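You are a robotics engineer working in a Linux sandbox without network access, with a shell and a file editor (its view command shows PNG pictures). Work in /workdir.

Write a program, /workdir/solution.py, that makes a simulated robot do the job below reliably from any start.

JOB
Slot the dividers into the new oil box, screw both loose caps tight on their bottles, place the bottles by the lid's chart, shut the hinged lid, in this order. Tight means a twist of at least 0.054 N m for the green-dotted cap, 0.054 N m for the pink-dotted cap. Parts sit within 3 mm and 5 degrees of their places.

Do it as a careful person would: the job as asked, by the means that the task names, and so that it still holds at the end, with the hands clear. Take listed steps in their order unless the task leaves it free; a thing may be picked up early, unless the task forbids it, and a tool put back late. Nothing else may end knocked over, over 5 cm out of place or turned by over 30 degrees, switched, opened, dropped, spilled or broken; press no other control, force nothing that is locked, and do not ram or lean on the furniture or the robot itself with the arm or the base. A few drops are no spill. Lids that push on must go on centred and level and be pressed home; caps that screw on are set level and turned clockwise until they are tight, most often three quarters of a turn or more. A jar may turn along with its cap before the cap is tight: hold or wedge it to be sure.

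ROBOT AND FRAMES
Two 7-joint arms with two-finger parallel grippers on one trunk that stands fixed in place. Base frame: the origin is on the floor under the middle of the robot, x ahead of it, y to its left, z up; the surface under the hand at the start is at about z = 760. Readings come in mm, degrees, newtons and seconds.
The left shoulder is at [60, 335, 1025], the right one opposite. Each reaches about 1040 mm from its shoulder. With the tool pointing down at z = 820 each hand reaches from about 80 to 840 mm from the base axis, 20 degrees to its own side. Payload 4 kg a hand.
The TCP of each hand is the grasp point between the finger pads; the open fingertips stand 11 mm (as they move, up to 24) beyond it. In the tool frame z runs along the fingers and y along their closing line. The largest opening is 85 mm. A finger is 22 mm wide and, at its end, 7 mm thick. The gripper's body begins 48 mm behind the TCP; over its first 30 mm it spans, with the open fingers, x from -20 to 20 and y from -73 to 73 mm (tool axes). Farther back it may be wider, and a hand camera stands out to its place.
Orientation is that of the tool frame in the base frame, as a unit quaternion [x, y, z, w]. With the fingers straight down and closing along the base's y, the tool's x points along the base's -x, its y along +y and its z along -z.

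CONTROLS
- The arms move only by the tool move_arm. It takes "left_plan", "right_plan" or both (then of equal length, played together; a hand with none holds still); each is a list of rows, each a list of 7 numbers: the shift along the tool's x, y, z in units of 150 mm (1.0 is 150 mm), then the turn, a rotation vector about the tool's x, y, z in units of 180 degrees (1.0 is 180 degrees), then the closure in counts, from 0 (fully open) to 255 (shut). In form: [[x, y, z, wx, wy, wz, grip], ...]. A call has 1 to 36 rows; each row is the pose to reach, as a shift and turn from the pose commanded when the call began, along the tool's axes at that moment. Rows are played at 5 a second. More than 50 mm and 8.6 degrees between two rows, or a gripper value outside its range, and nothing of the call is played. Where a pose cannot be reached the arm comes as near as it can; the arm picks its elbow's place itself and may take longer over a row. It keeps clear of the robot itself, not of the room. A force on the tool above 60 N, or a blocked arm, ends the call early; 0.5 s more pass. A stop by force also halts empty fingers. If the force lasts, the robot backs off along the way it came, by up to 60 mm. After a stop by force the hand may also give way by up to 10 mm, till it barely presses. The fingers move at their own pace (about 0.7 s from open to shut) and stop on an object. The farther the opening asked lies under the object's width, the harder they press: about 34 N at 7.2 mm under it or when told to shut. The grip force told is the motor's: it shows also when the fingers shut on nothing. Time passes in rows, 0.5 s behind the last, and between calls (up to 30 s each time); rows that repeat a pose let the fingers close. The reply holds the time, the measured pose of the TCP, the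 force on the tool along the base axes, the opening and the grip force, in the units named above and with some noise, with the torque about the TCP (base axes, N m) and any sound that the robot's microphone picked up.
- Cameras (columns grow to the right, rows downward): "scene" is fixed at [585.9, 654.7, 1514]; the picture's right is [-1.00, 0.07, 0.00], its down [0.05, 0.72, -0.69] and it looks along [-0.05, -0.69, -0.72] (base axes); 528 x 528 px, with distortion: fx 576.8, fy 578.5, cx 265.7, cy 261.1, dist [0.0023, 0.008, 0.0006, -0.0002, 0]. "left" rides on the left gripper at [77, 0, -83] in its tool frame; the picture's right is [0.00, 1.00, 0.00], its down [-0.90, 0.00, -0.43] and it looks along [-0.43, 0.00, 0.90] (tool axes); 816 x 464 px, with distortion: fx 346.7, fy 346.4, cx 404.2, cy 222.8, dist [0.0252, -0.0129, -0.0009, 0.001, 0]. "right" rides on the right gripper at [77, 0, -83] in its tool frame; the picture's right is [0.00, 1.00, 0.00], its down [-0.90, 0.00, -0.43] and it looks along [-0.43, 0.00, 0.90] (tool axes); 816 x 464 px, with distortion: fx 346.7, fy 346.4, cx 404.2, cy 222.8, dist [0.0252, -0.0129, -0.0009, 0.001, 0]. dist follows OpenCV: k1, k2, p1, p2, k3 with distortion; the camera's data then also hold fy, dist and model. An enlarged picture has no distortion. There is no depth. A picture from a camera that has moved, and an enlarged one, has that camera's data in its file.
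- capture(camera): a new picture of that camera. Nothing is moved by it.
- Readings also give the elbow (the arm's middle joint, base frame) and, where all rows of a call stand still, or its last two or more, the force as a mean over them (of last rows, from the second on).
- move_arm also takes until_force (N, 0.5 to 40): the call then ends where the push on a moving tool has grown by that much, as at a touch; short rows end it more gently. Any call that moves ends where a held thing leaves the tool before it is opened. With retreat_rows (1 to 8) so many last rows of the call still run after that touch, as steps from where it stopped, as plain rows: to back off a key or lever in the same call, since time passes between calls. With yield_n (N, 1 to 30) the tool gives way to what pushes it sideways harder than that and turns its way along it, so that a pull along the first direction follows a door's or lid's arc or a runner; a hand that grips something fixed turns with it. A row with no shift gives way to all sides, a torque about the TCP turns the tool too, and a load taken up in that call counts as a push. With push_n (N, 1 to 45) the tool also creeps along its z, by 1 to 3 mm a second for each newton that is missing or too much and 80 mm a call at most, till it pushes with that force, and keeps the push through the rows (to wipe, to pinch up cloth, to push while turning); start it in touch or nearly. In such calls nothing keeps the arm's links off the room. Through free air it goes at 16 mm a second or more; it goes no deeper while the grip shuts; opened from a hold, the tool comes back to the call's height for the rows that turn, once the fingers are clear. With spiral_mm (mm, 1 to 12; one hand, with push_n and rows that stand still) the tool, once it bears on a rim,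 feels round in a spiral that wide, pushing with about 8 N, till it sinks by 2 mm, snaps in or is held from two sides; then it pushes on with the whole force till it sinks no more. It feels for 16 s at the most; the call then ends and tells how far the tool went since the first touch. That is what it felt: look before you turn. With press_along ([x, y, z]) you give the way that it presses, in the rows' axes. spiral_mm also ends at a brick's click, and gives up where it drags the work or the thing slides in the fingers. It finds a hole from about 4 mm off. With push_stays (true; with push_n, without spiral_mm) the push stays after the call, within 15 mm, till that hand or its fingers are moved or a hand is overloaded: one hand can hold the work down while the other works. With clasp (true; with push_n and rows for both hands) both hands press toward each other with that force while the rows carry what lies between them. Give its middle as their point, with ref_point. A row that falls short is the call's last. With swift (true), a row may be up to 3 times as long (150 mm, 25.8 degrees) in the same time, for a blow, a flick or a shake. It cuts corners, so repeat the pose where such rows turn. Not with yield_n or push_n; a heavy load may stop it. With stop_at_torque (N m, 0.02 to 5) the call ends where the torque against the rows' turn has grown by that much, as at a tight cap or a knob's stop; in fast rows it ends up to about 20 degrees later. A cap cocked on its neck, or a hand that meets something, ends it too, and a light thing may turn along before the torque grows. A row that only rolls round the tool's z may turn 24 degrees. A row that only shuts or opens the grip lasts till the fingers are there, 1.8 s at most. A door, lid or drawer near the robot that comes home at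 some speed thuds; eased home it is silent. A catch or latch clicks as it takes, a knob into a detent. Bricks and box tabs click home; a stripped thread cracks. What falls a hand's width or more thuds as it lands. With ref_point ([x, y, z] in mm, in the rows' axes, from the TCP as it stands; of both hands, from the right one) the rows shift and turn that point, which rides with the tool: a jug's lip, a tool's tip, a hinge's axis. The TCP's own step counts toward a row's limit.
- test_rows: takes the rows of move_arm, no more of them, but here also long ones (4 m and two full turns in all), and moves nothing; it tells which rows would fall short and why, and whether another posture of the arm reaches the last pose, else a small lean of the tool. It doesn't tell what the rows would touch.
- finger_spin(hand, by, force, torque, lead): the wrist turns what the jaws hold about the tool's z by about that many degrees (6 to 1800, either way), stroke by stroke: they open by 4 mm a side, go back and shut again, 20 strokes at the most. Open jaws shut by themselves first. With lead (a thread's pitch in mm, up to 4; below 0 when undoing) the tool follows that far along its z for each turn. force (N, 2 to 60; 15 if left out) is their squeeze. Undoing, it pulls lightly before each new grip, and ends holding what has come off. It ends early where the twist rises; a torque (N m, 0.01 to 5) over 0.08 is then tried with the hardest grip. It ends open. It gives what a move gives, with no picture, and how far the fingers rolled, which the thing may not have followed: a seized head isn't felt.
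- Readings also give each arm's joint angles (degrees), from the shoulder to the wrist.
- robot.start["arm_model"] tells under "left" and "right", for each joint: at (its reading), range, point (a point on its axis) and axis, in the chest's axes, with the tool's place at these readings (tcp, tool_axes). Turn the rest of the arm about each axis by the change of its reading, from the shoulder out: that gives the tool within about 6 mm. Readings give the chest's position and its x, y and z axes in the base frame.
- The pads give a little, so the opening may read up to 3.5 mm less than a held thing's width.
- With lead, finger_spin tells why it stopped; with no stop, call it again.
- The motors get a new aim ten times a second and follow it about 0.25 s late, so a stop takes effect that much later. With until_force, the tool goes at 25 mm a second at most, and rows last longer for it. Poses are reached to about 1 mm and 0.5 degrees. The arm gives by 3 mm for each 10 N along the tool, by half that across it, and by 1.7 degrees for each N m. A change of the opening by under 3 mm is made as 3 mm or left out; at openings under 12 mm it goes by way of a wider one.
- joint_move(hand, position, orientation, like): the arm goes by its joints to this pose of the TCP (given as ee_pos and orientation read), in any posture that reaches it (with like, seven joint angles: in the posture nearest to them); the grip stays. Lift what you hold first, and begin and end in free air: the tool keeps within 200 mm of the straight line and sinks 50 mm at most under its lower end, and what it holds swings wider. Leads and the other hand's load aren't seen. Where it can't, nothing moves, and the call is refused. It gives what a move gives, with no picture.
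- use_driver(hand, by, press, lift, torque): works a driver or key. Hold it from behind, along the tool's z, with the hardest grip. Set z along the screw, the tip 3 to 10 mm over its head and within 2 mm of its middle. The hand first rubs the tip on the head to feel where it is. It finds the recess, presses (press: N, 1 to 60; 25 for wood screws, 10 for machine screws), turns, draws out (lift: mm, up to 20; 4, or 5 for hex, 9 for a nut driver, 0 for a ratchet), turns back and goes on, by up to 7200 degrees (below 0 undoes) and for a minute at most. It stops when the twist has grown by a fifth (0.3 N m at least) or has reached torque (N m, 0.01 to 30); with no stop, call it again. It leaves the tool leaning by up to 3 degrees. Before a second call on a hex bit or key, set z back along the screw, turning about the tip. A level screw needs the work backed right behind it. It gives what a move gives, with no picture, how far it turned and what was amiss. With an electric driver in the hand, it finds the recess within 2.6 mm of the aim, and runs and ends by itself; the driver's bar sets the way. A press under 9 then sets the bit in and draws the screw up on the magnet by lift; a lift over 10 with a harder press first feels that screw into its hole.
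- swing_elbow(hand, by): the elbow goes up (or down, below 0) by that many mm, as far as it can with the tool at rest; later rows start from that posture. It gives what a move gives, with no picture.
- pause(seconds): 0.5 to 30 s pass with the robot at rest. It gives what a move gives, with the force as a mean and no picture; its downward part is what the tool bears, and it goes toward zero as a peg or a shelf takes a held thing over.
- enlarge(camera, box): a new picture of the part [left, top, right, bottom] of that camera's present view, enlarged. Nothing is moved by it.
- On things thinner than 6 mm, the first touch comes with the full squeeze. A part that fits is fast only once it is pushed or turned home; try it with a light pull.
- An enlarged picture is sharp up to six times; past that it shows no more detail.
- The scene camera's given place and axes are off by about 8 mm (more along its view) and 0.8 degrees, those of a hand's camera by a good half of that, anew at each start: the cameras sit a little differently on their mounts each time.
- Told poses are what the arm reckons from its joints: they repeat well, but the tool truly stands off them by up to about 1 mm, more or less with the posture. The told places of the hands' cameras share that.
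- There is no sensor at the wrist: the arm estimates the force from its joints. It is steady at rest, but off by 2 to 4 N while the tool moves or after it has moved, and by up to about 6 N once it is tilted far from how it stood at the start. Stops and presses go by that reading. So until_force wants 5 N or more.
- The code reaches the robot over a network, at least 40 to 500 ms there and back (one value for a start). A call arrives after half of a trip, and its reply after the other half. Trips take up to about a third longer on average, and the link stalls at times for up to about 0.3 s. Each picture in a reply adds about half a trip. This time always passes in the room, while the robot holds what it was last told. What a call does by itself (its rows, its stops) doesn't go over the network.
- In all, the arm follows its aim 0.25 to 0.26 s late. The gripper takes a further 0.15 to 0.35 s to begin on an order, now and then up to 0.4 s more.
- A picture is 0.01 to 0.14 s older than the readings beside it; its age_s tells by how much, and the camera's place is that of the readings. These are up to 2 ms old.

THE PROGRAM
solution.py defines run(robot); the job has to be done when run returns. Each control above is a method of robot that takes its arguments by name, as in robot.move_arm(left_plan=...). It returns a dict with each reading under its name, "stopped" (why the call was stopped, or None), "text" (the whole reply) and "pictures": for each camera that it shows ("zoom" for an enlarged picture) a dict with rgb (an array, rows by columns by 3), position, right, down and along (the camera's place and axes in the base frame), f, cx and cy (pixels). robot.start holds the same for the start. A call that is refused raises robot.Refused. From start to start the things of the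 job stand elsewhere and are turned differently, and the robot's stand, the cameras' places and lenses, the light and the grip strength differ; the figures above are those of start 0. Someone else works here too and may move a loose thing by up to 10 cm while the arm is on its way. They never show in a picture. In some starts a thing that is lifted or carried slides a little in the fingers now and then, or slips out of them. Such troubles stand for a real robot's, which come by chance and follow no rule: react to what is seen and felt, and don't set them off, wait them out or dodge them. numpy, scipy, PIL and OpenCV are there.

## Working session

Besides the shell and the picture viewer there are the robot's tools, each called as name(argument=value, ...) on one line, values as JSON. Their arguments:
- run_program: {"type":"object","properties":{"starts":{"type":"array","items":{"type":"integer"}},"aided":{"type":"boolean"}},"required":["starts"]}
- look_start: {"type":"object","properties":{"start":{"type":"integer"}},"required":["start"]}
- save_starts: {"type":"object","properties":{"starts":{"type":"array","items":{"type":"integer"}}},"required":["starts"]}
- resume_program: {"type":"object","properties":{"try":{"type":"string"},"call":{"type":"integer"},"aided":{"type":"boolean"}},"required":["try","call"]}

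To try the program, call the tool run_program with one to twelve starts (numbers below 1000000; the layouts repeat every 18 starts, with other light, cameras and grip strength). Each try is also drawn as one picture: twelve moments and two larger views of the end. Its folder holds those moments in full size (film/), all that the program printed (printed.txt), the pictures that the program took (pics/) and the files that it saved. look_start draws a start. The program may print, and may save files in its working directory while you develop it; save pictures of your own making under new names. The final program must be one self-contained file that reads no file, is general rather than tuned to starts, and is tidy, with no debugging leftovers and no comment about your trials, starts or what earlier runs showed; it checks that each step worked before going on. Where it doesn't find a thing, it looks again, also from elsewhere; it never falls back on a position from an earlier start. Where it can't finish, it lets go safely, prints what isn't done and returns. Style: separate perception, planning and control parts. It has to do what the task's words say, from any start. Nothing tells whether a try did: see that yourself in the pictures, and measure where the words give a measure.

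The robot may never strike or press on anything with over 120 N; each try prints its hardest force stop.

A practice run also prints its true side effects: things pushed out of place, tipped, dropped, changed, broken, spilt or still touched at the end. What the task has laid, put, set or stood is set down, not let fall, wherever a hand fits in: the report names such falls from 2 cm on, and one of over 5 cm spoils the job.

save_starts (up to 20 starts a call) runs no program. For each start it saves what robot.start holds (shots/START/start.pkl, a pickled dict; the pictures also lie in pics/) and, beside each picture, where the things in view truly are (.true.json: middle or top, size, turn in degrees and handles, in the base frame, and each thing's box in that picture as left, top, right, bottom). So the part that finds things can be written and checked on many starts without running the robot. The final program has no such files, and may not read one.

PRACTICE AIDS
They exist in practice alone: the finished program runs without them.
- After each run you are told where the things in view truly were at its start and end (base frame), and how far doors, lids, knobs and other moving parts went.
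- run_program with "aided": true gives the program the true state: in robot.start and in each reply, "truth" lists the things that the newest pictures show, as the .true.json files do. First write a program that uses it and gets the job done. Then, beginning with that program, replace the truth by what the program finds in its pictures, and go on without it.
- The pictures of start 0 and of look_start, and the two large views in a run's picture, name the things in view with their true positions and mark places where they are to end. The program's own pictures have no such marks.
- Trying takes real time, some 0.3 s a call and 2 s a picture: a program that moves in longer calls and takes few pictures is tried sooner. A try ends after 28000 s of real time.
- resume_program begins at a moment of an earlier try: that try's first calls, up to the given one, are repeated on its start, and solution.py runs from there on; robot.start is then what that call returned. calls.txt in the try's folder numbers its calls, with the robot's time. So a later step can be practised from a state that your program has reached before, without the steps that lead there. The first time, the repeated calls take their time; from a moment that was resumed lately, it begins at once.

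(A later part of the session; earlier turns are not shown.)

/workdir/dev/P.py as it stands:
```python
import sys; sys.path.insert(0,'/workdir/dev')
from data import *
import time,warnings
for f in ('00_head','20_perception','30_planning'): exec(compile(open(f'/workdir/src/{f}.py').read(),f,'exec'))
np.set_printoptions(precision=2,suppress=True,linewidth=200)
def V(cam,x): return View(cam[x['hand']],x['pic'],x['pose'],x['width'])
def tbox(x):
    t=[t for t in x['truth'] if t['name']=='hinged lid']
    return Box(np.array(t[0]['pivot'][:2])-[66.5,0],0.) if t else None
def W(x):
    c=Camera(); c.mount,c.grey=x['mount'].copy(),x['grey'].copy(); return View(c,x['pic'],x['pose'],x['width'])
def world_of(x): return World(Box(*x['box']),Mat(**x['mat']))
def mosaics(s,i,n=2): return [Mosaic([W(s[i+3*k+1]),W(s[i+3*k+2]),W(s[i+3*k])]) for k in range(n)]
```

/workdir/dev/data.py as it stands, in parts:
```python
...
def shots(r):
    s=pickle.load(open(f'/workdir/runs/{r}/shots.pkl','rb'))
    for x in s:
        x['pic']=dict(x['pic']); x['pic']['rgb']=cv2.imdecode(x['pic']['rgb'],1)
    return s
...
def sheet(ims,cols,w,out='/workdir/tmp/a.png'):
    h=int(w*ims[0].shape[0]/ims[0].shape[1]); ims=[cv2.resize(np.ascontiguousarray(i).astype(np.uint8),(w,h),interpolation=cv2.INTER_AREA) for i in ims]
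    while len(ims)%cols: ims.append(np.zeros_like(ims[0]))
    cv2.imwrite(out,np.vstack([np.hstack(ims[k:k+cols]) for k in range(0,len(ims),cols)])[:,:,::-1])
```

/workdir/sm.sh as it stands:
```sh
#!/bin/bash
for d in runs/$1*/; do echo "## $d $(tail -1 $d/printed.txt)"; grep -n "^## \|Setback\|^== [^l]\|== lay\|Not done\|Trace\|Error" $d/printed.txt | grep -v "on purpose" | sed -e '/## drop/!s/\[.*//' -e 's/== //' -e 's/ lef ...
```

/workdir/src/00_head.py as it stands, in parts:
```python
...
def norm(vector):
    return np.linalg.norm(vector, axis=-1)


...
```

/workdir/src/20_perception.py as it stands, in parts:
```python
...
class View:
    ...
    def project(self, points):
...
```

run_program(starts=[380,381,383,404,406,407], aided=true)

```text
start 380: the program ran to its end; ended at 823 s after 643 calls; force stops 0; side effects: ob rose cap on the floor; picture: runs/027_start380/film.png
truly, at the start (base frame, mm): long divider middle [560.0, -215.0, 785.0], turned -90.0 degrees; short divider middle [460.0, -215.0, 785.0], turned -90.0 degrees; long divider middle [510.0, -215.0, 785.0], turned -90.0 degrees; short divider middle [410.0, -215.0, 785.0], turned -90.0 degrees; patchouli oil bottle middle [493.0, 156.0, 799.0], turned -98.0 degrees; lime oil bottle middle [428.0, 116.0, 797.0], turned 76.0 degrees; clove oil bottle middle [560.0, 105.0, 799.0], turned -91.0 degrees; jasmine oil bottle middle [563.0, 301.0, 790.0], turned -167.0 degrees; chamomile oil bottle middle [511.0, 247.0, 799.0], turned 52.0 degrees; rose oil bottle middle [440.0, 159.0, 797.0], turned -80.0 degrees; pepper oil bottle middle [493.0, 109.0, 799.0], turned 74.0 degrees; mandarin oil bottle middle [404.0, 236.0, 799.0], turned -19.0 degrees; juniper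 oil bottle middle [560.0, 159.0, 799.0], turned -69.0 degrees; green-dotted cap middle [370.0, 121.0, 778.0], turned 88.0 degrees; pink-dotted cap middle [325.0, 175.0, 769.0], turned 152.0 degrees; hinged lid middle [603.0, -20.0, 868.0], turned to 108.0 degrees (shut 0.0, open 108.0)
truly, at the end (base frame, mm): long divider middle [489.0, -2.0, 790.0], turned 0.0 degrees; short divider middle [509.0, -21.0, 790.0], turned -90.0 degrees; long divider middle [489.0, -39.0, 790.0], turned 0.0 degrees; short divider middle [469.0, -21.0, 790.0], turned -90.0 degrees; patchouli oil bottle middle [493.0, 156.0, 799.0], turned -98.0 degrees; lime oil bottle middle [428.0, 116.0, 797.0], turned 76.0 degrees; clove oil bottle middle [560.0, 105.0, 799.0], turned -91.0 degrees; jasmine oil bottle middle [563.0, 301.0, 790.0], turned -167.0 degrees; chamomile oil bottle middle [511.0, 247.0, 799.0], turned 51.0 degrees; rose oil bottle middle [440.0, 159.0, 797.0], turned -80.0 degrees; pepper oil bottle middle [493.0, 109.0, 799.0], turned 74.0 degrees; mandarin oil bottle middle [404.0, 236.0, 799.0], turned -19.0 degrees; juniper oil bottle middle [560.0, 159.0, 799.0], turned -69.0 degrees; green-dotted cap middle [370.0, 121.0, 778.0], turned 88.0 degrees; hinged lid middle [602.0, -20.0, 868.0], turned to 108.0 degrees (shut 0.0, open 108.0); shaker lid middle [663.0, 402.0, 830.0], turned -80.0 degrees
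truly, parts that move: hinged lid turns from 0 (shut) to 108 (open) degrees: 108 at the start, 108 to 108 on the way, 108 at the end
                                                                                                                                                                                                                                                                                                                                                                                                                                                                                                                                                                                                                                                                                                                                                                                                                                                                                                                                                                                                                                                                                                                                                                                                                                                                                                                                                                                                                                                                                                                                                                                                                                                                                                                                                                                                                                                                                                                                                                                                                                                                                                                                                                                                                                                                                                                                                          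                                                                                                                                                                                                                     
END t 823.1 cpu 104

start 381: the program ran to its end; ended at 927 s after 644 calls; force stops 0; side effects: none; picture: runs/027_start381/film.png
truly, at the start (base frame, mm): long divider middle [610.0, -215.0, 785.0], turned -90.0 degrees; short divider middle [510.0, -215.0, 785.0], turned -90.0 degrees; long divider middle [560.0, -215.0, 785.0], turned -90.0 degrees; short divider middle [460.0, -215.0, 785.0], turned -90.0 degrees; patchouli oil bottle middle [550.0, 163.0, 799.0], turned -115.0 degrees; lime oil bottle middle [486.0, 74.0, 797.0], turned 103.0 degrees; clove oil bottle middle [593.0, 120.0, 799.0], turned 85.0 degrees; jasmine oil bottle middle [617.0, 253.0, 799.0], turned -33.0 degrees; chamomile oil bottle middle [550.0, 217.0, 799.0], turned -67.0 degrees; rose oil bottle middle [490.0, 159.0, 797.0], turned -80.0 degrees; pepper oil bottle middle [550.0, 101.0, 799.0], turned -93.0 degrees; mandarin oil bottle middle [470.0, 240.0, 799.0], turned -171.0 degrees; juniper oil bottle middle [634.0, 169.0, 799.0], turned -18.0 degrees; green-dotted cap middle [441.0, 3.0, 778.0], turned -69.0 degrees; pink-dotted cap middle [433.0, 159.0, 778.0], turned -90.0 degrees; hinged lid middle [653.0, -20.0, 868.0], turned to 108.0 degrees (shut 0.0, open 108.0)
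truly, at the end (base frame, mm): long divider middle [540.0, -3.0, 790.0], turned 0.0 degrees; short divider middle [560.0, -22.0, 790.0], turned -90.0 degrees; long divider middle [540.0, -40.0, 790.0], turned 0.0 degrees; short divider middle [521.0, -22.0, 790.0], turned -90.0 degrees; patchouli oil bottle middle [550.0, 163.0, 799.0], turned -115.0 degrees; lime oil bottle middle [486.0, 74.0, 797.0], turned 103.0 degrees; clove oil bottle middle [593.0, 120.0, 799.0], turned 85.0 degrees; jasmine oil bottle middle [617.0, 253.0, 799.0], turned -33.0 degrees; chamomile oil bottle middle [550.0, 217.0, 799.0], turned -67.0 degrees; rose oil bottle middle [491.0, 158.0, 797.0], turned -164.0 degrees; pepper oil bottle middle [550.0, 101.0, 799.0], turned -93.0 degrees; mandarin oil bottle middle [470.0, 240.0, 799.0], turned -171.0 degrees; juniper oil bottle middle [634.0, 169.0, 799.0], turned -18.0 degrees; green-dotted cap middle [453.0, 138.0, 779.0], turned 129.0 degrees; pink-dotted cap middle [491.0, 158.0, 820.0], turned 169.0 degrees; hinged lid middle [653.0, -21.0, 868.0], turned to 108.0 degrees (shut 0.0, open 108.0)
truly, parts that move: hinged lid turns from 0 (shut) to 108 (open) degrees: 108 at the start, 108 to 108 on the way, 108 at the end
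                                                                                                                                                                                                                                                                                                                                                                                                                                                                                                                                                                                                                                                                                                                                                                                                                                                                                                                                                                                                                                                                                                                                                                                                                                                                                                                                                                                                                                                                                                                                                                                                                                                                                                                                                                                                                                                                                                                                                                                                                                                                                                                                                                                                                                                                                                                                                                                                                                                                                                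                                                                                
END t 927.1 cpu 49

start 383: the program ran to its end; ended at 965 s after 622 calls; force stops 0; side effects: none; picture: runs/027_start383/film.png
truly, at the start (base frame, mm): long divider middle [710.0, -165.0, 785.0], turned -90.0 degrees; short divider middle [610.0, -165.0, 785.0], turned -90.0 degrees; long divider middle [660.0, -165.0, 785.0], turned -90.0 degrees; short divider middle [560.0, -165.0, 785.0], turned -90.0 degrees; patchouli oil bottle middle [650.0, 213.0, 799.0], turned -115.0 degrees; lime oil bottle middle [587.0, 140.0, 797.0], turned -163.0 degrees; clove oil bottle middle [710.0, 155.0, 799.0], turned -91.0 degrees; jasmine oil bottle middle [730.0, 343.0, 772.0], turned -1.0 degrees; chamomile oil bottle middle [651.0, 298.0, 799.0], turned -112.0 degrees; rose oil bottle middle [590.0, 209.0, 797.0], turned -80.0 degrees; pepper oil bottle middle [637.0, 171.0, 799.0], turned -1.0 degrees; mandarin oil bottle middle [567.0, 303.0, 799.0], turned 28.0 degrees; juniper oil bottle middle [704.0, 223.0, 799.0], turned -116.0 degrees; green-dotted cap middle [504.0, 127.0, 778.0], turned -27.0 degrees; pink-dotted cap middle [475.0, 236.0, 770.0], turned 88.0 degrees; hinged lid middle [753.0, 30.0, 868.0], turned to 108.0 degrees (shut 0.0, open 108.0)
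truly, at the end (base frame, mm): long divider middle [640.0, 48.0, 790.0], turned -180.0 degrees; short divider middle [661.0, 29.0, 790.0], turned -90.0 degrees; long divider middle [640.0, 11.0, 790.0], turned 0.0 degrees; short divider middle [621.0, 29.0, 790.0], turned -90.0 degrees; patchouli oil bottle middle [650.0, 213.0, 799.0], turned -115.0 degrees; lime oil bottle middle [587.0, 140.0, 797.0], turned -163.0 degrees; clove oil bottle middle [710.0, 155.0, 799.0], turned -91.0 degrees; jasmine oil bottle middle [730.0, 343.0, 772.0], turned -1.0 degrees; chamomile oil bottle middle [651.0, 298.0, 799.0], turned -111.0 degrees; rose oil bottle middle [590.0, 209.0, 797.0], turned -80.0 degrees; pepper oil bottle middle [637.0, 171.0, 799.0], turned -1.0 degrees; mandarin oil bottle middle [567.0, 303.0, 799.0], turned 28.0 degrees; juniper oil bottle middle [704.0, 223.0, 799.0], turned -116.0 degrees; green-dotted cap middle [504.0, 127.0, 778.0], turned -26.0 degrees; pink-dotted cap middle [567.0, 114.0, 779.0], turned 98.0 degrees; hinged lid middle [753.0, 29.0, 868.0], turned to 108.0 degrees (shut 0.0, open 108.0)
truly, parts that move: hinged lid turns from 0 (shut) to 108 (open) degrees: 108 at the start, 108 to 108 on the way, 108 at the end
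                                                                                                                                                                                                                                                                                                                                                                                                                                                                                                                                                                                                                                                                                                                                                                                                                                                                                                                                                                                                                                                                                                                                                                                                                                                                                                                                                                                                                                                                                                                                                                                                                                                                                                                                                                                                                                                                                                                                                                                                                                                                                                                                                                                                                                                                                                                                                                                                                                                                                                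                                                                               
END t 964.6 cpu 104

start 404: the program ran to its end; ended at 929 s after 675 calls; force stops 0; side effects: none; picture: runs/027_start404/film.png
truly, at the start (base frame, mm): long divider middle [660.0, -165.0, 785.0], turned -90.0 degrees; short divider middle [560.0, -165.0, 785.0], turned -90.0 degrees; long divider middle [610.0, -165.0, 785.0], turned -90.0 degrees; short divider middle [510.0, -165.0, 785.0], turned -90.0 degrees; patchouli oil bottle middle [600.0, 213.0, 799.0], turned -115.0 degrees; lime oil bottle middle [507.0, 133.0, 797.0], turned -120.0 degrees; clove oil bottle middle [660.0, 155.0, 799.0], turned -91.0 degrees; jasmine oil bottle middle [660.0, 271.0, 799.0], turned -104.0 degrees; chamomile oil bottle middle [600.0, 267.0, 799.0], turned -67.0 degrees; rose oil bottle middle [526.0, 198.0, 797.0], turned 158.0 degrees; pepper oil bottle middle [616.0, 160.0, 799.0], turned -99.0 degrees; mandarin oil bottle middle [540.0, 271.0, 799.0], turned -106.0 degrees; juniper oil bottle middle [685.0, 221.0, 799.0], turned -139.0 degrees; green-dotted cap middle [491.0, 73.0, 778.0], turned -90.0 degrees; pink-dotted cap middle [432.0, 198.0, 770.0], turned -96.0 degrees; hinged lid middle [703.0, 30.0, 868.0], turned to 108.0 degrees (shut 0.0, open 108.0)
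truly, at the end (base frame, mm): long divider middle [590.0, 48.0, 790.0], turned 0.0 degrees; short divider middle [609.0, 30.0, 790.0], turned -90.0 degrees; long divider middle [590.0, 11.0, 790.0], turned 0.0 degrees; short divider middle [570.0, 29.0, 790.0], turned -90.0 degrees; patchouli oil bottle middle [600.0, 213.0, 799.0], turned -115.0 degrees; lime oil bottle middle [507.0, 133.0, 797.0], turned -121.0 degrees; clove oil bottle middle [660.0, 155.0, 799.0], turned -91.0 degrees; jasmine oil bottle middle [660.0, 271.0, 799.0], turned -104.0 degrees; chamomile oil bottle middle [600.0, 267.0, 799.0], turned -67.0 degrees; rose oil bottle middle [511.0, 174.0, 782.0], turned 74.0 degrees; pepper oil bottle middle [616.0, 160.0, 799.0], turned -99.0 degrees; mandarin oil bottle middle [540.0, 271.0, 799.0], turned -106.0 degrees; juniper oil bottle middle [685.0, 221.0, 799.0], turned -139.0 degrees; green-dotted cap middle [491.0, 73.0, 778.0], turned -90.0 degrees; pink-dotted cap middle [489.0, 181.0, 782.0], turned 74.0 degrees; hinged lid middle [702.0, 30.0, 868.0], turned to 108.0 degrees (shut 0.0, open 108.0)
truly, parts that move: hinged lid turns from 0 (shut) to 108 (open) degrees: 108 at the start, 108 to 108 on the way, 108 at the end
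                                                                                                                                                                                                                                                                                                                                                                                                                                                                                                                                                                                                                                                                                                                                                                                                                                                                                                                                                                                                                                                                                                                                                                                                                                                                                                                                                                                                                                                                                                                                                                                                                                                                                                                                                                                                                                                                                                                                                                                                                                                                                                                                                                                                                                                                                                                                                                                                                                                                                                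                                                                                
END t 928.5 cpu 66

start 406: the program ran to its end; ended at 1307 s after 953 calls; force stops 0; side effects: none; picture: runs/027_start406/film.png
truly, at the start (base frame, mm): long divider middle [610.0, -215.0, 785.0], turned -90.0 degrees; short divider middle [510.0, -215.0, 785.0], turned -90.0 degrees; long divider middle [560.0, -215.0, 785.0], turned -90.0 degrees; short divider middle [460.0, -215.0, 785.0], turned -90.0 degrees; patchouli oil bottle middle [550.0, 163.0, 799.0], turned -115.0 degrees; lime oil bottle middle [480.0, 83.0, 797.0], turned 58.0 degrees; clove oil bottle middle [610.0, 105.0, 799.0], turned -91.0 degrees; jasmine oil bottle middle [582.0, 322.0, 790.0], turned 66.0 degrees; chamomile oil bottle middle [586.0, 228.0, 799.0], turned -107.0 degrees; rose oil bottle middle [490.0, 159.0, 797.0], turned -80.0 degrees; pepper oil bottle middle [550.0, 101.0, 799.0], turned -93.0 degrees; mandarin oil bottle middle [511.0, 279.0, 790.0], turned -2.0 degrees; juniper oil bottle middle [610.0, 159.0, 799.0], turned -69.0 degrees; green-dotted cap middle [382.0, 84.0, 769.0], turned 172.0 degrees; pink-dotted cap middle [378.0, 150.0, 769.0], turned 38.0 degrees; hinged lid middle [653.0, -20.0, 868.0], turned to 108.0 degrees (shut 0.0, open 108.0)
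truly, at the end (base frame, mm): long divider middle [540.0, -2.0, 790.0], turned 0.0 degrees; short divider middle [561.0, -20.0, 790.0], turned -90.0 degrees; long divider middle [540.0, -38.0, 790.0], turned 0.0 degrees; short divider middle [521.0, -20.0, 790.0], turned -90.0 degrees; patchouli oil bottle middle [550.0, 163.0, 799.0], turned -115.0 degrees; lime oil bottle middle [546.0, 23.0, 821.0], turned 6.0 degrees; clove oil bottle middle [610.0, 105.0, 799.0], turned -91.0 degrees; jasmine oil bottle middle [582.0, 322.0, 790.0], turned 66.0 degrees; chamomile oil bottle middle [586.0, 228.0, 799.0], turned -107.0 degrees; rose oil bottle middle [488.0, 142.0, 797.0], turned -152.0 degrees; pepper oil bottle middle [550.0, 101.0, 799.0], turned -93.0 degrees; mandarin oil bottle middle [511.0, 279.0, 790.0], turned -2.0 degrees; juniper oil bottle middle [610.0, 159.0, 799.0], turned -69.0 degrees; green-dotted cap middle [546.0, 43.0, 833.0], turned 56.0 degrees; pink-dotted cap middle [488.0, 142.0, 820.0], turned 117.0 degrees; hinged lid middle [653.0, -20.0, 868.0], turned to 108.0 degrees (shut 0.0, open 108.0)
truly, parts that move: hinged lid turns from 0 (shut) to 108 (open) degrees: 108 at the start, 108 to 108 on the way, 108 at the end
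                                                                                                                                                                                                                                                                                                                                                                                                                                                                                                                                                                                                                                                                                                                                                                                                                                                                                                                                                                                                                                                                                                                                                                                                                                                                                                                                                                                                                                                                                                                                                                                                                                                                                                                                                                                                                                                                                                                                                                                                                                                                                                                                                                                                                                                                                                                                                                                                                                                                                                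                                                                               
END t 1307.2 cpu 80

start 407: the program ran to its end; ended at 736 s after 585 calls; force stops 0; side effects: none; picture: runs/027_start407/film.png
truly, at the start (base frame, mm): long divider middle [610.0, -215.0, 785.0], turned -90.0 degrees; short divider middle [510.0, -215.0, 785.0], turned -90.0 degrees; long divider middle [560.0, -215.0, 785.0], turned -90.0 degrees; short divider middle [460.0, -215.0, 785.0], turned -90.0 degrees; patchouli oil bottle middle [550.0, 163.0, 799.0], turned -115.0 degrees; lime oil bottle middle [501.0, 78.0, 797.0], turned 79.0 degrees; clove oil bottle middle [610.0, 105.0, 799.0], turned -91.0 degrees; jasmine oil bottle middle [634.0, 221.0, 799.0], turned -17.0 degrees; chamomile oil bottle middle [557.0, 251.0, 799.0], turned 176.0 degrees; rose oil bottle middle [490.0, 159.0, 797.0], turned -80.0 degrees; pepper oil bottle middle [550.0, 101.0, 799.0], turned -93.0 degrees; mandarin oil bottle middle [516.0, 247.0, 799.0], turned -108.0 degrees; juniper oil bottle middle [632.0, 164.0, 799.0], turned 41.0 degrees; green-dotted cap middle [445.0, 71.0, 778.0], turned -36.0 degrees; pink-dotted cap middle [406.0, 160.0, 778.0], turned 167.0 degrees; hinged lid middle [653.0, -20.0, 868.0], turned to 108.0 degrees (shut 0.0, open 108.0)
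truly, at the end (base frame, mm): long divider middle [541.0, -2.0, 790.0], turned 0.0 degrees; short divider middle [561.0, -21.0, 790.0], turned -90.0 degrees; long divider middle [541.0, -39.0, 790.0], turned 0.0 degrees; short divider middle [521.0, -21.0, 790.0], turned -90.0 degrees; patchouli oil bottle middle [550.0, 163.0, 799.0], turned -115.0 degrees; lime oil bottle middle [501.0, 78.0, 797.0], turned 79.0 degrees; clove oil bottle middle [610.0, 105.0, 799.0], turned -91.0 degrees; jasmine oil bottle middle [634.0, 221.0, 799.0], turned -17.0 degrees; chamomile oil bottle middle [557.0, 251.0, 799.0], turned 176.0 degrees; rose oil bottle middle [490.0, 159.0, 797.0], turned -80.0 degrees; pepper oil bottle middle [550.0, 101.0, 799.0], turned -93.0 degrees; mandarin oil bottle middle [516.0, 247.0, 799.0], turned -107.0 degrees; juniper oil bottle middle [632.0, 164.0, 799.0], turned 41.0 degrees; green-dotted cap middle [445.0, 71.0, 778.0], turned -35.0 degrees; pink-dotted cap middle [464.0, 133.0, 779.0], turned 79.0 degrees; hinged lid middle [653.0, -20.0, 868.0], turned to 108.0 degrees (shut 0.0, open 108.0)
truly, parts that move: hinged lid turns from 0 (shut) to 108 (open) degrees: 108 at the start, 108 to 108 on the way, 108 at the end
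                                                                                                                                                                                                                                                                                                                                                                                                                                                                                                                                                                                                                                                                                                                                                                                                                                                                                                                                                                                                                                                                                                                                                                                                                                                                                                                                                                                                                                                                                                                                                                                                                                                                                                                                                                                                                                                                                                                                                                                                                                                                                                                                                                                                                                                                                                                                                                                                                                                                                                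                                                                                
END t 735.6 cpu 77
```

```bash
cd /workdir; ./sm.sh 027 30
```

```text
## runs/027_start380/ END t 823.1 cpu 104
 D122 D122 D113 D113 screw_on cap#3
   !249 ## drop 77 [('pink-dott', [-107, 186, 9], 0)] -> screw_on cap#3
   !286 ## drop 109 [('pink-dott', [168, -324, -759], 92)] ->
   !340 Setback  not all bottles and caps are in sight ->
   !390 Setback  not all bottles and caps are in sight ->
   !441 Setback  not all bottles and caps are in sight ->
   !491 Setback  not all bottles and caps are in sight ->
   !541 Setback  not all bottles and caps are in sight ->
   !592 Setback  not all bottles and caps are in sight ->
   !642 Setback  not all bottles and caps are in sight ->
   !692 Setback  not all bottles and caps are in sight ->
   !743 Setback  not all bottles and caps are in sight ->
   !793 Setback  not all bottles and caps are in sight ->
   !799 Not done  screwing the caps tight ->
   !800 Not done  placing the bottles ->
   !801 Not done  shutting the lid ->
## runs/027_start381/ END t 927.1 cpu 49
 D122 D122 D113
   !174 Setback  the divider did not go in -> D113 D113 screw_on cap#3 run_down b3 tighten b3 screw_on cap#7
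   !441 ## drop 37 [('green-dot', [-94, 31, 9], 0)] -> screw_on cap#7
   !476 ## drop 120 [('green-dot', [-135, 81, 10], 92)] -> up cap#None screw_on cap#7
   !549 ## drop 78 [('green-dot', [-94, 108, 10], 92)] -> up cap#None move_fallen cap#None up cap#None
   !625 ## drop 55 [('green-dot', [-96, 168, 10], 90)] -> up cap#None
   !655 Setback  the fingers came down on something -> up cap#None move_fallen cap#None up cap#None
   !735 ## drop 43 [('green-dot', [-87, 158, 10], 92)] -> up cap#None
   !760 Setback  the thing is not where it was -> up cap#None
   !784 Setback  the thing is not where it was -> up cap#None
   !808 Setback  the thing is not where it was -> up cap#None
   !832 Setback  the thing is not where it was -> up cap#None
   !856 Setback  the thing is not where it was -> up cap#None
   !880 Setback  the thing is not where it was ->
   !888 Not done  screwing the caps tight ->
   !889 Not done  placing the bottles ->
   !890 Not done  shutting the lid ->
## runs/027_start383/ END t 964.6 cpu 104
 D122 D122 D113 D113 up cap#None move_fallen cap#None up cap#None screw_on cap#3
   !326 ## drop 61 [('pink-dott', [-80, 187, 10], 92)] -> up cap#None move_fallen cap#None
   !352 Setback  the thing is not where it was -> up cap#None move_fallen cap#None
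   !398 Setback  no way to stand the thing up -> up cap#None move_fallen cap#None
   !442 Setback  no way to stand the thing up -> up cap#None move_fallen cap#None
   !486 Setback  no way to stand the thing up -> up cap#None move_fallen cap#None
   !530 Setback  no way to stand the thing up -> up cap#None move_fallen cap#None
   !574 Setback  no way to stand the thing up -> up cap#None move_fallen cap#None
   !619 Setback  no way to stand the thing up -> up cap#None move_fallen cap#None
   !663 Setback  no way to stand the thing up -> up cap#None move_fallen cap#None
   !707 Setback  no way to stand the thing up -> up cap#None move_fallen cap#None
   !752 Setback  no way to stand the thing up -> up cap#None move_fallen cap#None
   !796 Setback  no way to stand the thing up ->
   !802 Not done  screwing the caps tight ->
   !803 Not done  placing the bottles ->
   !804 Not done  shutting the lid ->
## runs/027_start404/ END t 928.5 cpu 66
 D122 D122 D113 D113 up cap#None move_fallen cap#None up cap#None up cap#None up cap#None up cap#None up cap#None up cap#None up cap#None up cap#None up cap#None screw_on cap#3 run_down b3 tighten b3
   !683 Setback  the thing slipped out of the fingers -> up b3 move_fallen b3
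   !709 Setback  no way to stand the thing up -> up b3 move_fallen b3
   !729 Setback  no way to stand the thing up -> up b3 move_fallen b3
   !749 Setback  no way to stand the thing up -> up b3 move_fallen b3
   !769 Setback  no way to stand the thing up -> up b3 move_fallen b3
   !789 Setback  no way to stand the thing up -> up b3 move_fallen b3
   !809 Setback  no way to stand the thing up -> up b3 move_fallen b3
   !829 Setback  no way to stand the thing up -> up b3 move_fallen b3
   !849 Setback  no way to stand the thing up -> up b3 move_fallen b3
   !869 Setback  no way to stand the thing up -> up b3 move_fallen b3
   !889 Setback  no way to stand the thing up -> up b3 move_fallen b3
   !909 Setback  no way to stand the thing up ->
   !915 Not done  screwing the caps tight ->
   !916 Not done  placing the bottles ->
   !917 Not done  shutting the lid ->
## runs/027_start406/ END t 1307.2 cpu 80

   !63 Setback  the fingers came down on something -> D122 D122 D113 D113 screw_on cap#3
   !279 ## drop 120 [('pink-dott', [-88, 172, 9], 0)] -> screw_on cap#3
   !316 ## drop 93 [('pink-dott', [-123, 200, 10], 90)] -> up cap#None screw_on cap#3 run_down b3 tighten b3
   !458 ## drop 27 [('rose oil ', [-54, 160, 28], 0), ('pink-dott', [-54, 160, 51], 0)] -> tighten b3 screw_on cap#7 run_down b7 tighten b7
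   !625 ## drop 26 [('lime oil ', [-61, 93, 28], 0), ('green-dot', [-61, 93, 51], 0)] -> tighten b7 P#7
   !744 ## drop 129 [('lime oil ', [5, 42, 52], 59), ('green-dot', [5, 62, 64], 59)] -> P#7
   !788 Setback  the thing is not where it was -> P#7
   !831 Setback  the thing is not where it was -> P#7
   !874 Setback  the thing is not where it was -> P#7
   !917 Setback  the thing is not where it was -> P#7
   !960 Setback  the thing is not where it was -> P#7
   !1003 Setback  the thing is not where it was -> P#7
   !1046 Setback  the thing is not where it was -> P#7
   !1089 Setback  the thing is not where it was -> P#7
   !1132 Setback  the thing is not where it was -> P#7
   !1175 Setback  the thing is not where it was -> P#7
   !1218 Setback  the thing is not where it was ->
   !1226 Not done  placing the bottles ->
   !1227 Not done  shutting the lid ->
## runs/027_start407/ END t 735.6 cpu 77
 D122 D122 D113 D113 screw_on cap#3
   !249 ## drop 91 [('pink-dott', [-77, 153, 10], 91)] -> up cap#None move_fallen cap#None
   !296 Setback  no way to stand the thing up -> up cap#None move_fallen cap#None
   !340 Setback  no way to stand the thing up -> up cap#None move_fallen cap#None
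   !384 Setback  no way to stand the thing up -> up cap#None move_fallen cap#None
   !428 Setback  no way to stand the thing up -> up cap#None move_fallen cap#None
   !472 Setback  no way to stand the thing up -> up cap#None move_fallen cap#None
   !516 Setback  no way to stand the thing up ->
   !566 Setback  not all bottles and caps are in sight -> up cap#None move_fallen cap#None
   !610 Setback  no way to stand the thing up -> up cap#None move_fallen cap#None
   !654 Setback  no way to stand the thing up -> up cap#None move_fallen cap#None
   !698 Setback  no way to stand the thing up -> up cap#None move_fallen cap#None
   !742 Setback  no way to stand the thing up ->
   !748 Not done  screwing the caps tight ->
   !749 Not done  placing the bottles ->
   !750 Not done  shutting the lid ->
```

```bash
cd /workdir && cat fn.sh; . ./fn.sh; f runs/027_start404 655,712 200; echo; grep -n "name_items\|look_closely\|TRUE pink\|^== " runs/027_start404/printed.txt | sed -e 's/bottle#[0-9]\[[^]]*\] //g' -e 's/open#[0-9]\[[^]]*\] *//g' | sed -n 1,75p | cut -c1-150
```

```text
f () 
{ 
    sed -n "$2p" runs/$1/printed.txt | sed -e 's/; the commanded pose.*//' -e 's/stopped in //' -e 's/the force on the tool changed by as much as was asked/TOUCH/' -e "s/{'until_force': \([0-9]*\).0}/u\1/" -e 's/ J \[[^]]*\]//' | cut -c1-${3:-170};
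    echo
}


70:== insert div122[658.9, -163.7, 785.0]@90.0 r0
110:== insert div122[608.6, -163.9, 785.0]@90.0 r0
151:== insert div113[558.7, -164.2, 785.0]@90.0 r0
191:== insert div113[509.0, -164.5, 785.0]@90.0 r0
233:=> name_items [cap#None[442.5, 194.9, 770.5] ax172 cap#7[491.6, 71.8, 769.0] ] 0.0s
234:== stand_up left cap#None[442.5, 194.9, 770.5] ax172
235:== move_fallen left cap#None[442.5, 194.9, 770.5] ax172
237:  shot 37 look_closely
238:=> look_closely cap#None[440.8, 195.8, 770.5] ax174
245:      TRUE pink-dotted cap [432.0, 198.0, 781.0] -98.0 91
248:      TRUE pink-dotted cap [473.0, 251.0, 794.0] 133.0 91
251:      TRUE pink-dotted cap [474.0, 252.0, 779.0] 133.0 91
267:=> name_items [cap#None[479.7, 255.5, 779.5] ax-135 cap#7[491.4, 71.8, 769.0] ] 0.0s
268:== stand_up left cap#None[479.7, 255.5, 779.5] ax-135
271:  shot 44 look_closely
272:=> look_closely cap#None[476.5, 254.3, 779.5] ax-135
279:      TRUE pink-dotted cap [474.0, 252.0, 789.0] 134.0 91
282:      TRUE pink-dotted cap [472.0, 249.0, 788.0] 155.0 179
285:      TRUE pink-dotted cap [473.0, 249.0, 778.0] 155.0 179
303:=> name_items [cap#None[473.0, 248.1, 786.0] INV cap#7[491.5, 72.0, 769.0] ] 0.0s
304:== stand_up left cap#None[473.0, 248.1, 786.0] INV
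307:  shot 51 look_closely
308:=> look_closely cap#None[471.0, 249.1, 786.0] INV
313:      TRUE pink-dotted cap [471.0, 249.0, 778.0] 155.0 179
316:      TRUE pink-dotted cap [471.0, 249.0, 788.0] 155.0 179
319:      TRUE pink-dotted cap [472.0, 250.0, 794.0] 136.0 90
322:      TRUE pink-dotted cap [473.0, 250.0, 779.0] 136.0 90
324:      TRUE pink-dotted cap [474.0, 249.0, 779.0] 134.0 92
341:=> name_items [cap#None[481.0, 253.0, 779.5] ax-135 cap#7[491.7, 72.3, 769.0] ] 0.0s
342:== stand_up left cap#None[481.0, 253.0, 779.5] ax-135
345:  shot 58 look_closely
346:=> look_closely cap#None[477.6, 251.6, 779.5] ax-134
353:      TRUE pink-dotted cap [474.0, 249.0, 789.0] 132.0 92
356:      TRUE pink-dotted cap [474.0, 250.0, 789.0] 146.0 176
359:      TRUE pink-dotted cap [473.0, 249.0, 778.0] 146.0 178
361:      TRUE pink-dotted cap [473.0, 250.0, 778.0] 146.0 180
377:=> name_items [cap#None[474.1, 248.4, 786.0] INV cap#7[491.4, 72.0, 769.0] ] 0.0s
378:== stand_up left cap#None[474.1, 248.4, 786.0] INV
381:  shot 65 look_closely
382:=> look_closely cap#None[472.3, 249.6, 786.0] INV
389:      TRUE pink-dotted cap [472.0, 249.0, 789.0] 144.0 180
392:      TRUE pink-dotted cap [472.0, 249.0, 793.0] 136.0 90
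395:      TRUE pink-dotted cap [472.0, 250.0, 779.0] 135.0 90
398:      TRUE pink-dotted cap [470.0, 251.0, 779.0] 134.0 90
414:=> name_items [cap#None[476.1, 254.7, 779.5] ax-134 cap#7[491.4, 72.0, 769.0] ] 0.0s
415:== stand_up left cap#None[476.1, 254.7, 779.5] ax-134
418:  shot 72 look_closely
419:=> look_closely cap#None[473.5, 253.6, 779.5] ax-135
426:      TRUE pink-dotted cap [470.0, 251.0, 789.0] 134.0 90
429:      TRUE pink-dotted cap [473.0, 249.0, 788.0] 154.0 179
432:      TRUE pink-dotted cap [473.0, 249.0, 778.0] 154.0 179
450:=> name_items [cap#None[473.7, 248.0, 786.0] INV cap#7[491.5, 71.8, 769.0] ] 0.0s
451:== stand_up left cap#None[473.7, 248.0, 786.0] INV
454:  shot 79 look_closely
455:=> look_closely cap#None[471.7, 249.0, 786.0] INV
462:      TRUE pink-dotted cap [472.0, 249.0, 787.0] 154.0 179
465:      TRUE pink-dotted cap [473.0, 249.0, 794.0] 136.0 90
468:      TRUE pink-dotted cap [473.0, 249.0, 779.0] 136.0 90
486:=> name_items [cap#None[479.6, 253.2, 779.5] ax-138 cap#7[491.5, 72.3, 769.0] ] 0.0s
487:== stand_up left cap#None[479.6, 253.2, 779.5] ax-138
491:  shot 86 look_closely
492:=> look_closely cap#None[475.8, 252.1, 779.5] ax-132
499:      TRUE pink-dotted cap [473.0, 249.0, 789.0] 136.0 90
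502:      TRUE pink-dotted cap [473.0, 252.0, 789.0] -175.0 165
505:      TRUE pink-dotted cap [472.0, 252.0, 780.0] -176.0 166
507:      TRUE pink-dotted cap [473.0, 250.0, 778.0] -176.0 180
523:=> name_items [cap#None[473.6, 248.7, 786.0] INV cap#7[491.3, 71.9, 769.0] ] 0.0s
524:== stand_up left cap#None[473.6, 248.7, 786.0] INV
527:  shot 93 look_closely
528:=> look_closely cap#None[472.1, 250.2, 786.0] INV
535:      TRUE pink-dotted cap [473.0, 250.0, 788.0] -176.0 180
538:      TRUE pink-dotted cap [472.0, 250.0, 794.0] 135.0 90
541:      TRUE pink-dotted cap [472.0, 250.0, 779.0] 135.0 91
559:=> name_items [cap#None[466.8, 242.6, 779.5] ax40 cap#7[491.3, 71.9, 769.0] ] 0.0s
560:== stand_up left cap#None[466.8, 242.6, 779.5] ax40sed: can't read runs/runs/027_start404/printed.txt: No such file or directory
```

```bash
cd /workdir && sed -n 330,650p src/20_perception.py | awk '/# ---- bottles|def item_|def sightings_of_items|# ---- .*cap/{p=1} p'
```

```text
# ---- bottles and caps ------------------------------------------------------------------

def ground_at(world, point):
    if world.box.holds(point):
        return FLOOR_Z
    return MAT_Z if world.mat.margin(point) > -6.0 else TABLE_Z


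def item_scores(colours, sheet, kind):
    """For each point of a rectified picture, how well it passes for the top of such an item.

    A cap shows a white ring round a dot, an open bottle a white disc in dark glass, and a
    lying cap or bottle a white patch with nothing white around it.
    """
    def least(image, inner, outer):
        return cv2.erode(cv2.dilate(np.nan_to_num(image, nan=-9.0), np.ones((3, 3), np.uint8)), sheet.ring(inner, outer))

    if kind == "lying":
        return least(paleness(colours), 0.0, 6.5) - np.fmax(mean_over(paleness(colours), sheet.ring(16.0, 18.0)), 0.8)
    if kind == "open":
        return least(paleness(colours), 0.0, 5.5) + np.minimum(least(-paleness(colours), 9.0, 10.0), -0.6)
    scores = [least(image, 8.6, 9.6) - mean_over(image, sheet.ring(0.0, 7.0)) for image in (whiteness(colours), greyness(colours))]
    return np.nan_to_num(np.minimum(np.maximum(*scores), least(whiteness(colours), 8.6, 9.6) - 0.5))


def sightings_of_items(view, world):
    """Where one view seems to show an item: its score, its kind and the point of the ground under it."""
    box, found = world.box, []
    sheet = Sheet(box.centre + [-260.0, -180.0], box.centre + [200.0, 470.0], 1.0)
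    for kind, height, least in (*((*pair, 0.12) for pair in HEIGHT.items()), ("lying", 20.0, 0.4)):
        points = sheet.at(MAT_Z - 3.0 + height)
        scores = item_scores(view.colours(points), sheet, kind)
        smooth = cv2.GaussianBlur(np.maximum(scores, 0.0), (0, 0), 1.5) * (scores > least)
        for index in zip(*np.nonzero((smooth > 0.0) & (smooth == maximum_filter(smooth, 15)))):
            ray = points[index] - view.position
            for ground in (TABLE_Z, MAT_Z, FLOOR_Z)[:2 + (kind == "bottle")]:
                point = view.position + ray * (ground + height - view.position[2]) / ray[2] - height * UP
                if ground_at(world, point) == ground and world.mat.margin(point) > -190.0 and not box.behind(point):
                    found.append((scores[index], kind, point))
    return found


def top_outline(item, _):
    """The edge of the dropper in an open bottle, of the dot on a cap, or of an overturned cap's mouth."""
    radius = DROPPER_RADIUS if item.kind == "open" else DOT_RADIUS if item.upright else MOUTH_RADIUS
    return round_edge(item.middle + HEIGHT[item.kind] / 2 * UP, *np.eye(3)[:2], radius, np.arange(32) * np.pi / 16)


def lying_outline(item, eye):
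    """The edges of the white side of a lying item's cap."""
    ends = item.top - HEIGHT["cap"] * item.axis, item.top
    side = unit(np.cross(item.axis, eye - item.top))
    arcs = [round_edge(end, np.cross(side, item.axis), side, CAP_RADIUS, np.linspace(-0.8, 0.8, 8)) for end in ends]
    edges = [replace(arc, outward=np.tile(s * item.axis, (8, 1))) for arc, s in zip(arcs, (-1.0, 1.0))]
    edges += [straight_edge(ends[0] + s * CAP_RADIUS * side + 1.5 * item.axis, ends[1] + s * CAP_RADIUS * side - 1.5 * item.axis,
                            s * side, 1.5) for s in (-1.0, 1.0)]
    return sum(edges[1:], edges[0])


def lying_item(kind, cap_middle, yaw):
    return Item(kind, cap_middle - (HEIGHT[kind] - HEIGHT["cap"] / 2) * heading(yaw), heading(yaw))


def fit_item(views, item, reach, swing=9.0):
    """The item fitted to the pictures near where it was, or None."""
    features = [paleness] if item.lying or item.kind == "open" else DOT_FEATURES
    for step in (1.0, 0.25):
        shapes = [item]
        if item.lying:
            middle = item.top - HEIGHT["cap"] / 2 * item.axis
            shapes = [lying_item(item.kind, middle, azimuth(item.axis) + turn) for turn in np.arange(-swing, swing + 0.1, 6.0 * step)]
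        shape, shift, contrast = best_match(views, shapes, lying_outline if item.lying else top_outline, features, reach, step)
        item, reach, swing = replace(item, base=shape.base + shift, axis=shape.axis), 1.0, 4.5
    return item if contrast > 0.15 else None


def disc_colour(view, middle, axis):
    first, second = np.linalg.svd(axis[None])[2][1:]
    rings = [round_edge(middle, first, second, radius, np.arange(8) * np.pi / 4).points for radius in (2.5, 5.0)]
    return np.median(view.colours(np.vstack(rings)), axis=0)


def label_colour(views, bottle):
    """The colour of the label, from the view that shows the most of it."""
    for view in sorted(views, key=lambda view: abs(unit(view.position - bottle.base) @ bottle.axis)):
        side = unit(np.cross(bottle.axis, view.position - bottle.base))
        arc = round_edge(bottle.base, np.cross(side, bottle.axis), side, BODY_RADIUS, np.linspace(-0.8, 0.8, 7)).points
        colour = np.median(view.colours(np.vstack([arc + h * bottle.axis for h in range(12, 27, 3)])), axis=0)
        if np.isfinite(colour).all():
            return colour
    return None


def read_standing(views, kind, base):
    """The upright item, or overturned cap, on which at least two of the views agree; or None."""
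    fits = [(view, fit_item([view], Item(kind, base, UP), 4.0)) for view in views]
    fits = [(view, fit.base, disc_colour(view, fit.top, UP)) for view, fit in fits if fit is not None]
    fits = [fit for fit in fits if norm(tint(fit[2]) - tint(np.median([other[2] for other in fits], axis=0))) < 0.2]
    if len(fits) < 2:
        return None
    views, bases, colours = zip(*fits)
    item = Item(kind, np.mean(bases, axis=0), UP, np.median(colours, axis=0))
    if kind == "open":
        return replace(item, colour=label_colour(views, item))
    return Item(kind, item.top, -UP) if kind == "cap" and saturation(item.colour) < 0.2 else item


def glass_around(views, point, distances):
    """For every five degrees round the point, how clearly a strip of glass shows at one of these distances."""
    spots = np.array([[point + out * heading(turn) + aside * heading(turn + 90.0) for aside in (-18.0, -6.0, -2.0, 2.0, 6.0, 18.0)]
                      for turn in np.arange(0.0, 360.0, 5.0) for out in distances])
    glass = np.nan_to_num([amber(view.colours(spots)) for view in views]).reshape(len(views), 72, len(distances), -1)
    return (glass[..., 1:-1].mean(axis=3) - glass[..., [0, -1]].mean(axis=3)).max(axis=2).mean(axis=0)


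def read_lying(views, point):
    """The lying item whose cap is over that point of the ground, or None."""
    shoulder, foot = (glass_around(views, point + 22.0 * UP, np.arange(*span, 1.5)) for span in ((12.0, 19.0), (45.0, 56.0)))
    glass = gaussian_filter1d(np.minimum(shoulder, foot), 1.0, mode="wrap")
    if glass.max() > 0.42:
        bottle = fit_item(views, lying_item("bottle", point + BODY_RADIUS * UP, 5.0 * glass.argmax() + 180.0), 4.0, 24.0)
        return bottle and replace(bottle, colour=label_colour(views, bottle))
    cap = fit_item(views, lying_item("cap", point + CAP_RADIUS * UP, 0.0), 4.0, 90.0)
    if cap is None:
        return None
    slant, sign, view = max(((s * unit(view.position - cap.middle) @ cap.axis, s, view) for view in views for s in (1.0, -1.0)),
                            key=lambda option: option[0])
    if slant < 0.2:
        return None
    dotted = saturation(disc_colour(view, cap.middle + sign * HEIGHT["cap"] / 2 * cap.axis, cap.axis)) > 0.28
    return lying_item("cap", cap.middle, azimuth(cap.axis * sign) + 180.0 * (not dotted))


def find_items(views, sightings):
    """The bottles and caps among the sightings, a list for each view, that bear a closer look."""
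    items, tried = [], []
    for _, kind, point in sorted(sum(sightings, []), key=lambda sighting: (sighting[1] == "lying", -sighting[0])):
        if (any(norm((item.top - point)[:2]) < 19.0 for item in items)
                or any(k == kind and norm(p - point) < 4.0 for k, p in tried)):
            continue
        tried.append((kind, point))
        if kind == "lying":
            showing = {view: p for view, seen in zip(views, sightings) for _, k, p in seen if k == kind and norm(p - point) < 9.0}
            item = read_lying(list(showing), np.mean(list(showing.values()), axis=0)) if len(showing) > 1 else None
        else:
            item = read_standing(views, kind, point)
        items += [item] * (item is not None)
    return items


def name_items(items, chart):
    """Gives each item whose colour shows the number of its dot on the chart."""
    def match(things, numbers):
        things = [thing for thing in things if thing.colour is not None]
        costs = np.array([[norm(tint(thing.colour) - tint(chart[number])) for number in numbers] for thing in things])
        for k, choice in zip(*linear_sum_assignment(costs.reshape(len(things), len(numbers)))):
            things[k].number = numbers[choice]

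    match([item for item in items if item.kind != "cap"], range(len(chart)))
    match([item for item in items if item.kind == "cap"], [item.number for item in items if item.kind == "open"])
```

```bash
cd /workdir && . ./fn.sh; f 027_start404 660,700 200; cat dev/data.py; cat dev/t_fb.py
```

```text
  shot 114 survey_items
  shot 115 survey_items
=> find_items 10 0.2s
=> name_items [bottle#0[684.8, 219.2, 769.0] bottle#1[540.7, 269.1, 769.0] bottle#2[616.2, 158.6, 769.0] bottle#3[530.0, 195.7, 769.0] bottle#4[600.3, 265.1, 769.0] bottle#5[660.1, 269.0, 769.0] bottl
== tighten bottle#3[530.0, 195.7, 769.0]
  test right every row is in reach
  l 493 move 7  [499.2, 459.7, 1050.6] 0 -0 -0 F [-0.9, 0.5, -1.3] w 0.0 22 t 723.6 
  r 494 move 15  [492.0, -112.2, 961.1] 85 80 -1 F [1.6, -3.2, 0.6] w 44.8 0 t 727.2 
  r 495 move 4  [489.4, -90.6, 857.7] 87 85 3 F [-2.5, -3.0, 2.7] w 44.8 0 t 728.5 
  l 496 move 11  [530.1, 194.8, 880.9] -15 -0 0 F [-0.5, -0.7, -1.0] w 32.9 0 t 731.3 
  shot 116 look_closely
=> look_closely bottle#3[528.8, 196.0, 769.0]
  l 499 move 1  [529.1, 196.5, 859.3] -15 -0 0 F [-0.9, 0.7, -1.7] w 32.9 0 t 733.2 
  l 500 move 5 u6 [528.3, 196.6, 837.2] -15 -0 0 F [-0.9, -0.4, -0.9] w 32.9 0 t 734.8 
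  l 501 move 1  [528.4, 196.7, 837.5] -15 -0 0 F [-0.7, -0.1, -0.3] w 20.3 28 t 735.9 
      HELD l rose oil bottle [0.5, -0.4, 40.5] tilt 0
  l 502 move 1  [528.1, 196.8, 847.4] -15 -0 0 F [-0.9, 0.0, -3.6] w 20.3 28 t 736.7 
      HELD l rose oil bottle [0.9, -0.4, 40.4] tilt 0
      TRUE rose oil bottle [529.0, 197.0, 807.0] 84.0 0
      TRUE pink-dotted cap [529.0, 197.0, 830.0] 41.0 0
  l 503 move 24  [514.2, 135.7, 903.8] 26 0 -0 F [-1.1, 1.1, -1.5] w 0.0 23 t 739.6 ['row 10 (left hand): the held thing left the tool
      TRUE rose oil bottle [511.0, 174.0, 782.0] 74.0 90
      TRUE pink-dotted cap [489.0, 181.0, 782.0] 74.0 90
Setback: the thing slipped out of the fingers
== let_go left
  l 504 move 1  [513.8, 135.4, 934.6] 25 0 -0 F [-0.8, 0.7, -2.5] w 0.0 23 t 740.4 
  l 505 move 1  [513.9, 135.8, 973.8] 26 0 -0 F [-1.2, 0.1, -2.1] w 0.0 22 t 741.1 
  l 506 move 10  [499.1, 461.0, 1050.0] 0 -0 -0 F [-1.8, 0.3, -1.0] w 0.0 22 t 743.7 
== let_go right
  r 507 move 1  [489.4, -120.7, 860.7] 88 85 2 F [-1.7, -1.5, 1.9] w 44.8 0 t 744.4 
  r 508 move 1  [489.4, -120.6, 901.3] 87 85 3 F [-1.4, -2.0, 1.6] w 44.8 0 t 745.2 
  r 509 swin 0 {'hand': 'right', 'by': 202.94947624569113} [489.8, -120.1, 900.9] 87 85 3 F [-2.9, -1.8, 1.3] w 44.8 0 t 748.5 
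  r 510 move 20  [500.0, -460.4, 1049.6] -0 -0 0 F [0.7, -1.8, 0.9] w 44.8 0 t 753.1 
  l 511 move 12  [503.9, 70.6, 1140.7] -0 13 9 F [-0.6, 0.5, -1.6] w 0.0 22 t 756.1 
  shot 117 survey_items
=> fit_box box[589.7, 29.0]@-0.02 0.0s
=> locate_box box[589.7, 29.0]@-0.02 0.0s
  shot 118 survey_items
  shot 119 survey_items
  l 518 move 7  [534.4, 306.5, 1147.0] -0 7 -8 F [-1.1, -0.5, -2.2] w 0.0 22 t 762.1 
  shot 120 survey_items

import pickle,cv2,numpy as np,glob,os
def shots(r):
    s=pickle.load(open(f'/workdir/runs/{r}/shots.pkl','rb'))
    for x in s:
        x['pic']=dict(x['pic']); x['pic']['rgb']=cv2.imdecode(x['pic']['rgb'],1)
    return s
def runs(*pre): return [p.split('/')[-2] for p in sorted(glob.glob('/workdir/runs/*/shots.pkl')) if not pre or p.split('/')[-2][:3] in pre]
def sheet(ims,cols,w,out='/workdir/tmp/a.png'):
    h=int(w*ims[0].shape[0]/ims[0].shape[1]); ims=[cv2.resize(np.ascontiguousarray(i).astype(np.uint8),(w,h),interpolation=cv2.INTER_AREA) for i in ims]
    while len(ims)%cols: ims.append(np.zeros_like(ims[0]))
    cv2.imwrite(out,np.vstack([np.hstack(ims[k:k+cols]) for k in range(0,len(ims),cols)])[:,:,::-1])
import sys
from P import *
src=open('/workdir/src/20_perception.py').read()
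i=src.index('def spot_box'); j=src.index('def commonest_grey')
exec(src[i:j].replace("    return best[1]","    DBG.append(best[0]); return best[1]"))
DBG=[]
for r in runs(*sys.argv[1:]):
    s=shots(r); x=s[0]; x['grey']=np.full(3,110.); v=W(x); v.camera.grey=commonest_grey(v); b=spot_box(v)
    g=[y['grey'] for y in s if y['hand']=='right'][-1]
    print(r,v.camera.grey.round(),g.round(),round(DBG[-1],2),b and (b.centre-tbox(x).centre if x['truth'] else b.centre).round(),b and b.yaw)
```

```bash
cd /workdir/dev && cat P.py; cat > v1.py <<'E'
from P import *
ims=[]
def crop(x,name,half=32):
    v=W(x); c=np.array([t['centre'] for t in x['truth'] if t['name'].startswith(name)][0]); p=v.project(c); r=half*x['pic']['f']/norm(c-v.position)
    M=np.array([[100/r,0,100-p[0]*100/r],[0,100/r,100-p[1]*100/r]])
    return cv2.warpAffine(x['pic']['rgb'],M,(200,200),flags=cv2.INTER_CUBIC)
s=shots('027_start404')
for k in (39,40,42,43,44,51,53,56,58,65,99,100): ims.append(crop(s[k],'pink'))
s=shots('027_start381')
ks=[k for k,x in enumerate(s) if x['tag']=='look_closely'][-8:]
for k in [ks[0],ks[1],ks[2],ks[2]-1,ks[2]-2,ks[2]-5]: ims.append(crop(s[k],'green'))
sheet(ims,6,200)
E
python v1.py
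```

```text
import sys; sys.path.insert(0,'/workdir/dev')
from data import *
import time,warnings
for f in ('00_head','20_perception','30_planning'): exec(compile(open(f'/workdir/src/{f}.py').read(),f,'exec'))
np.set_printoptions(precision=2,suppress=True,linewidth=200)
def V(cam,x): return View(cam[x['hand']],x['pic'],x['pose'],x['width'])
def tbox(x):
    t=[t for t in x['truth'] if t['name']=='hinged lid']
    return Box(np.array(t[0]['pivot'][:2])-[66.5,0],0.) if t else None
def W(x):
    c=Camera(); c.mount,c.grey=x['mount'].copy(),x['grey'].copy(); return View(c,x['pic'],x['pose'],x['width'])
def world_of(x): return World(Box(*x['box']),Mat(**x['mat']))
def mosaics(s,i,n=2): return [Mosaic([W(s[i+3*k+1]),W(s[i+3*k+2]),W(s[i+3*k])]) for k in range(n)]
```

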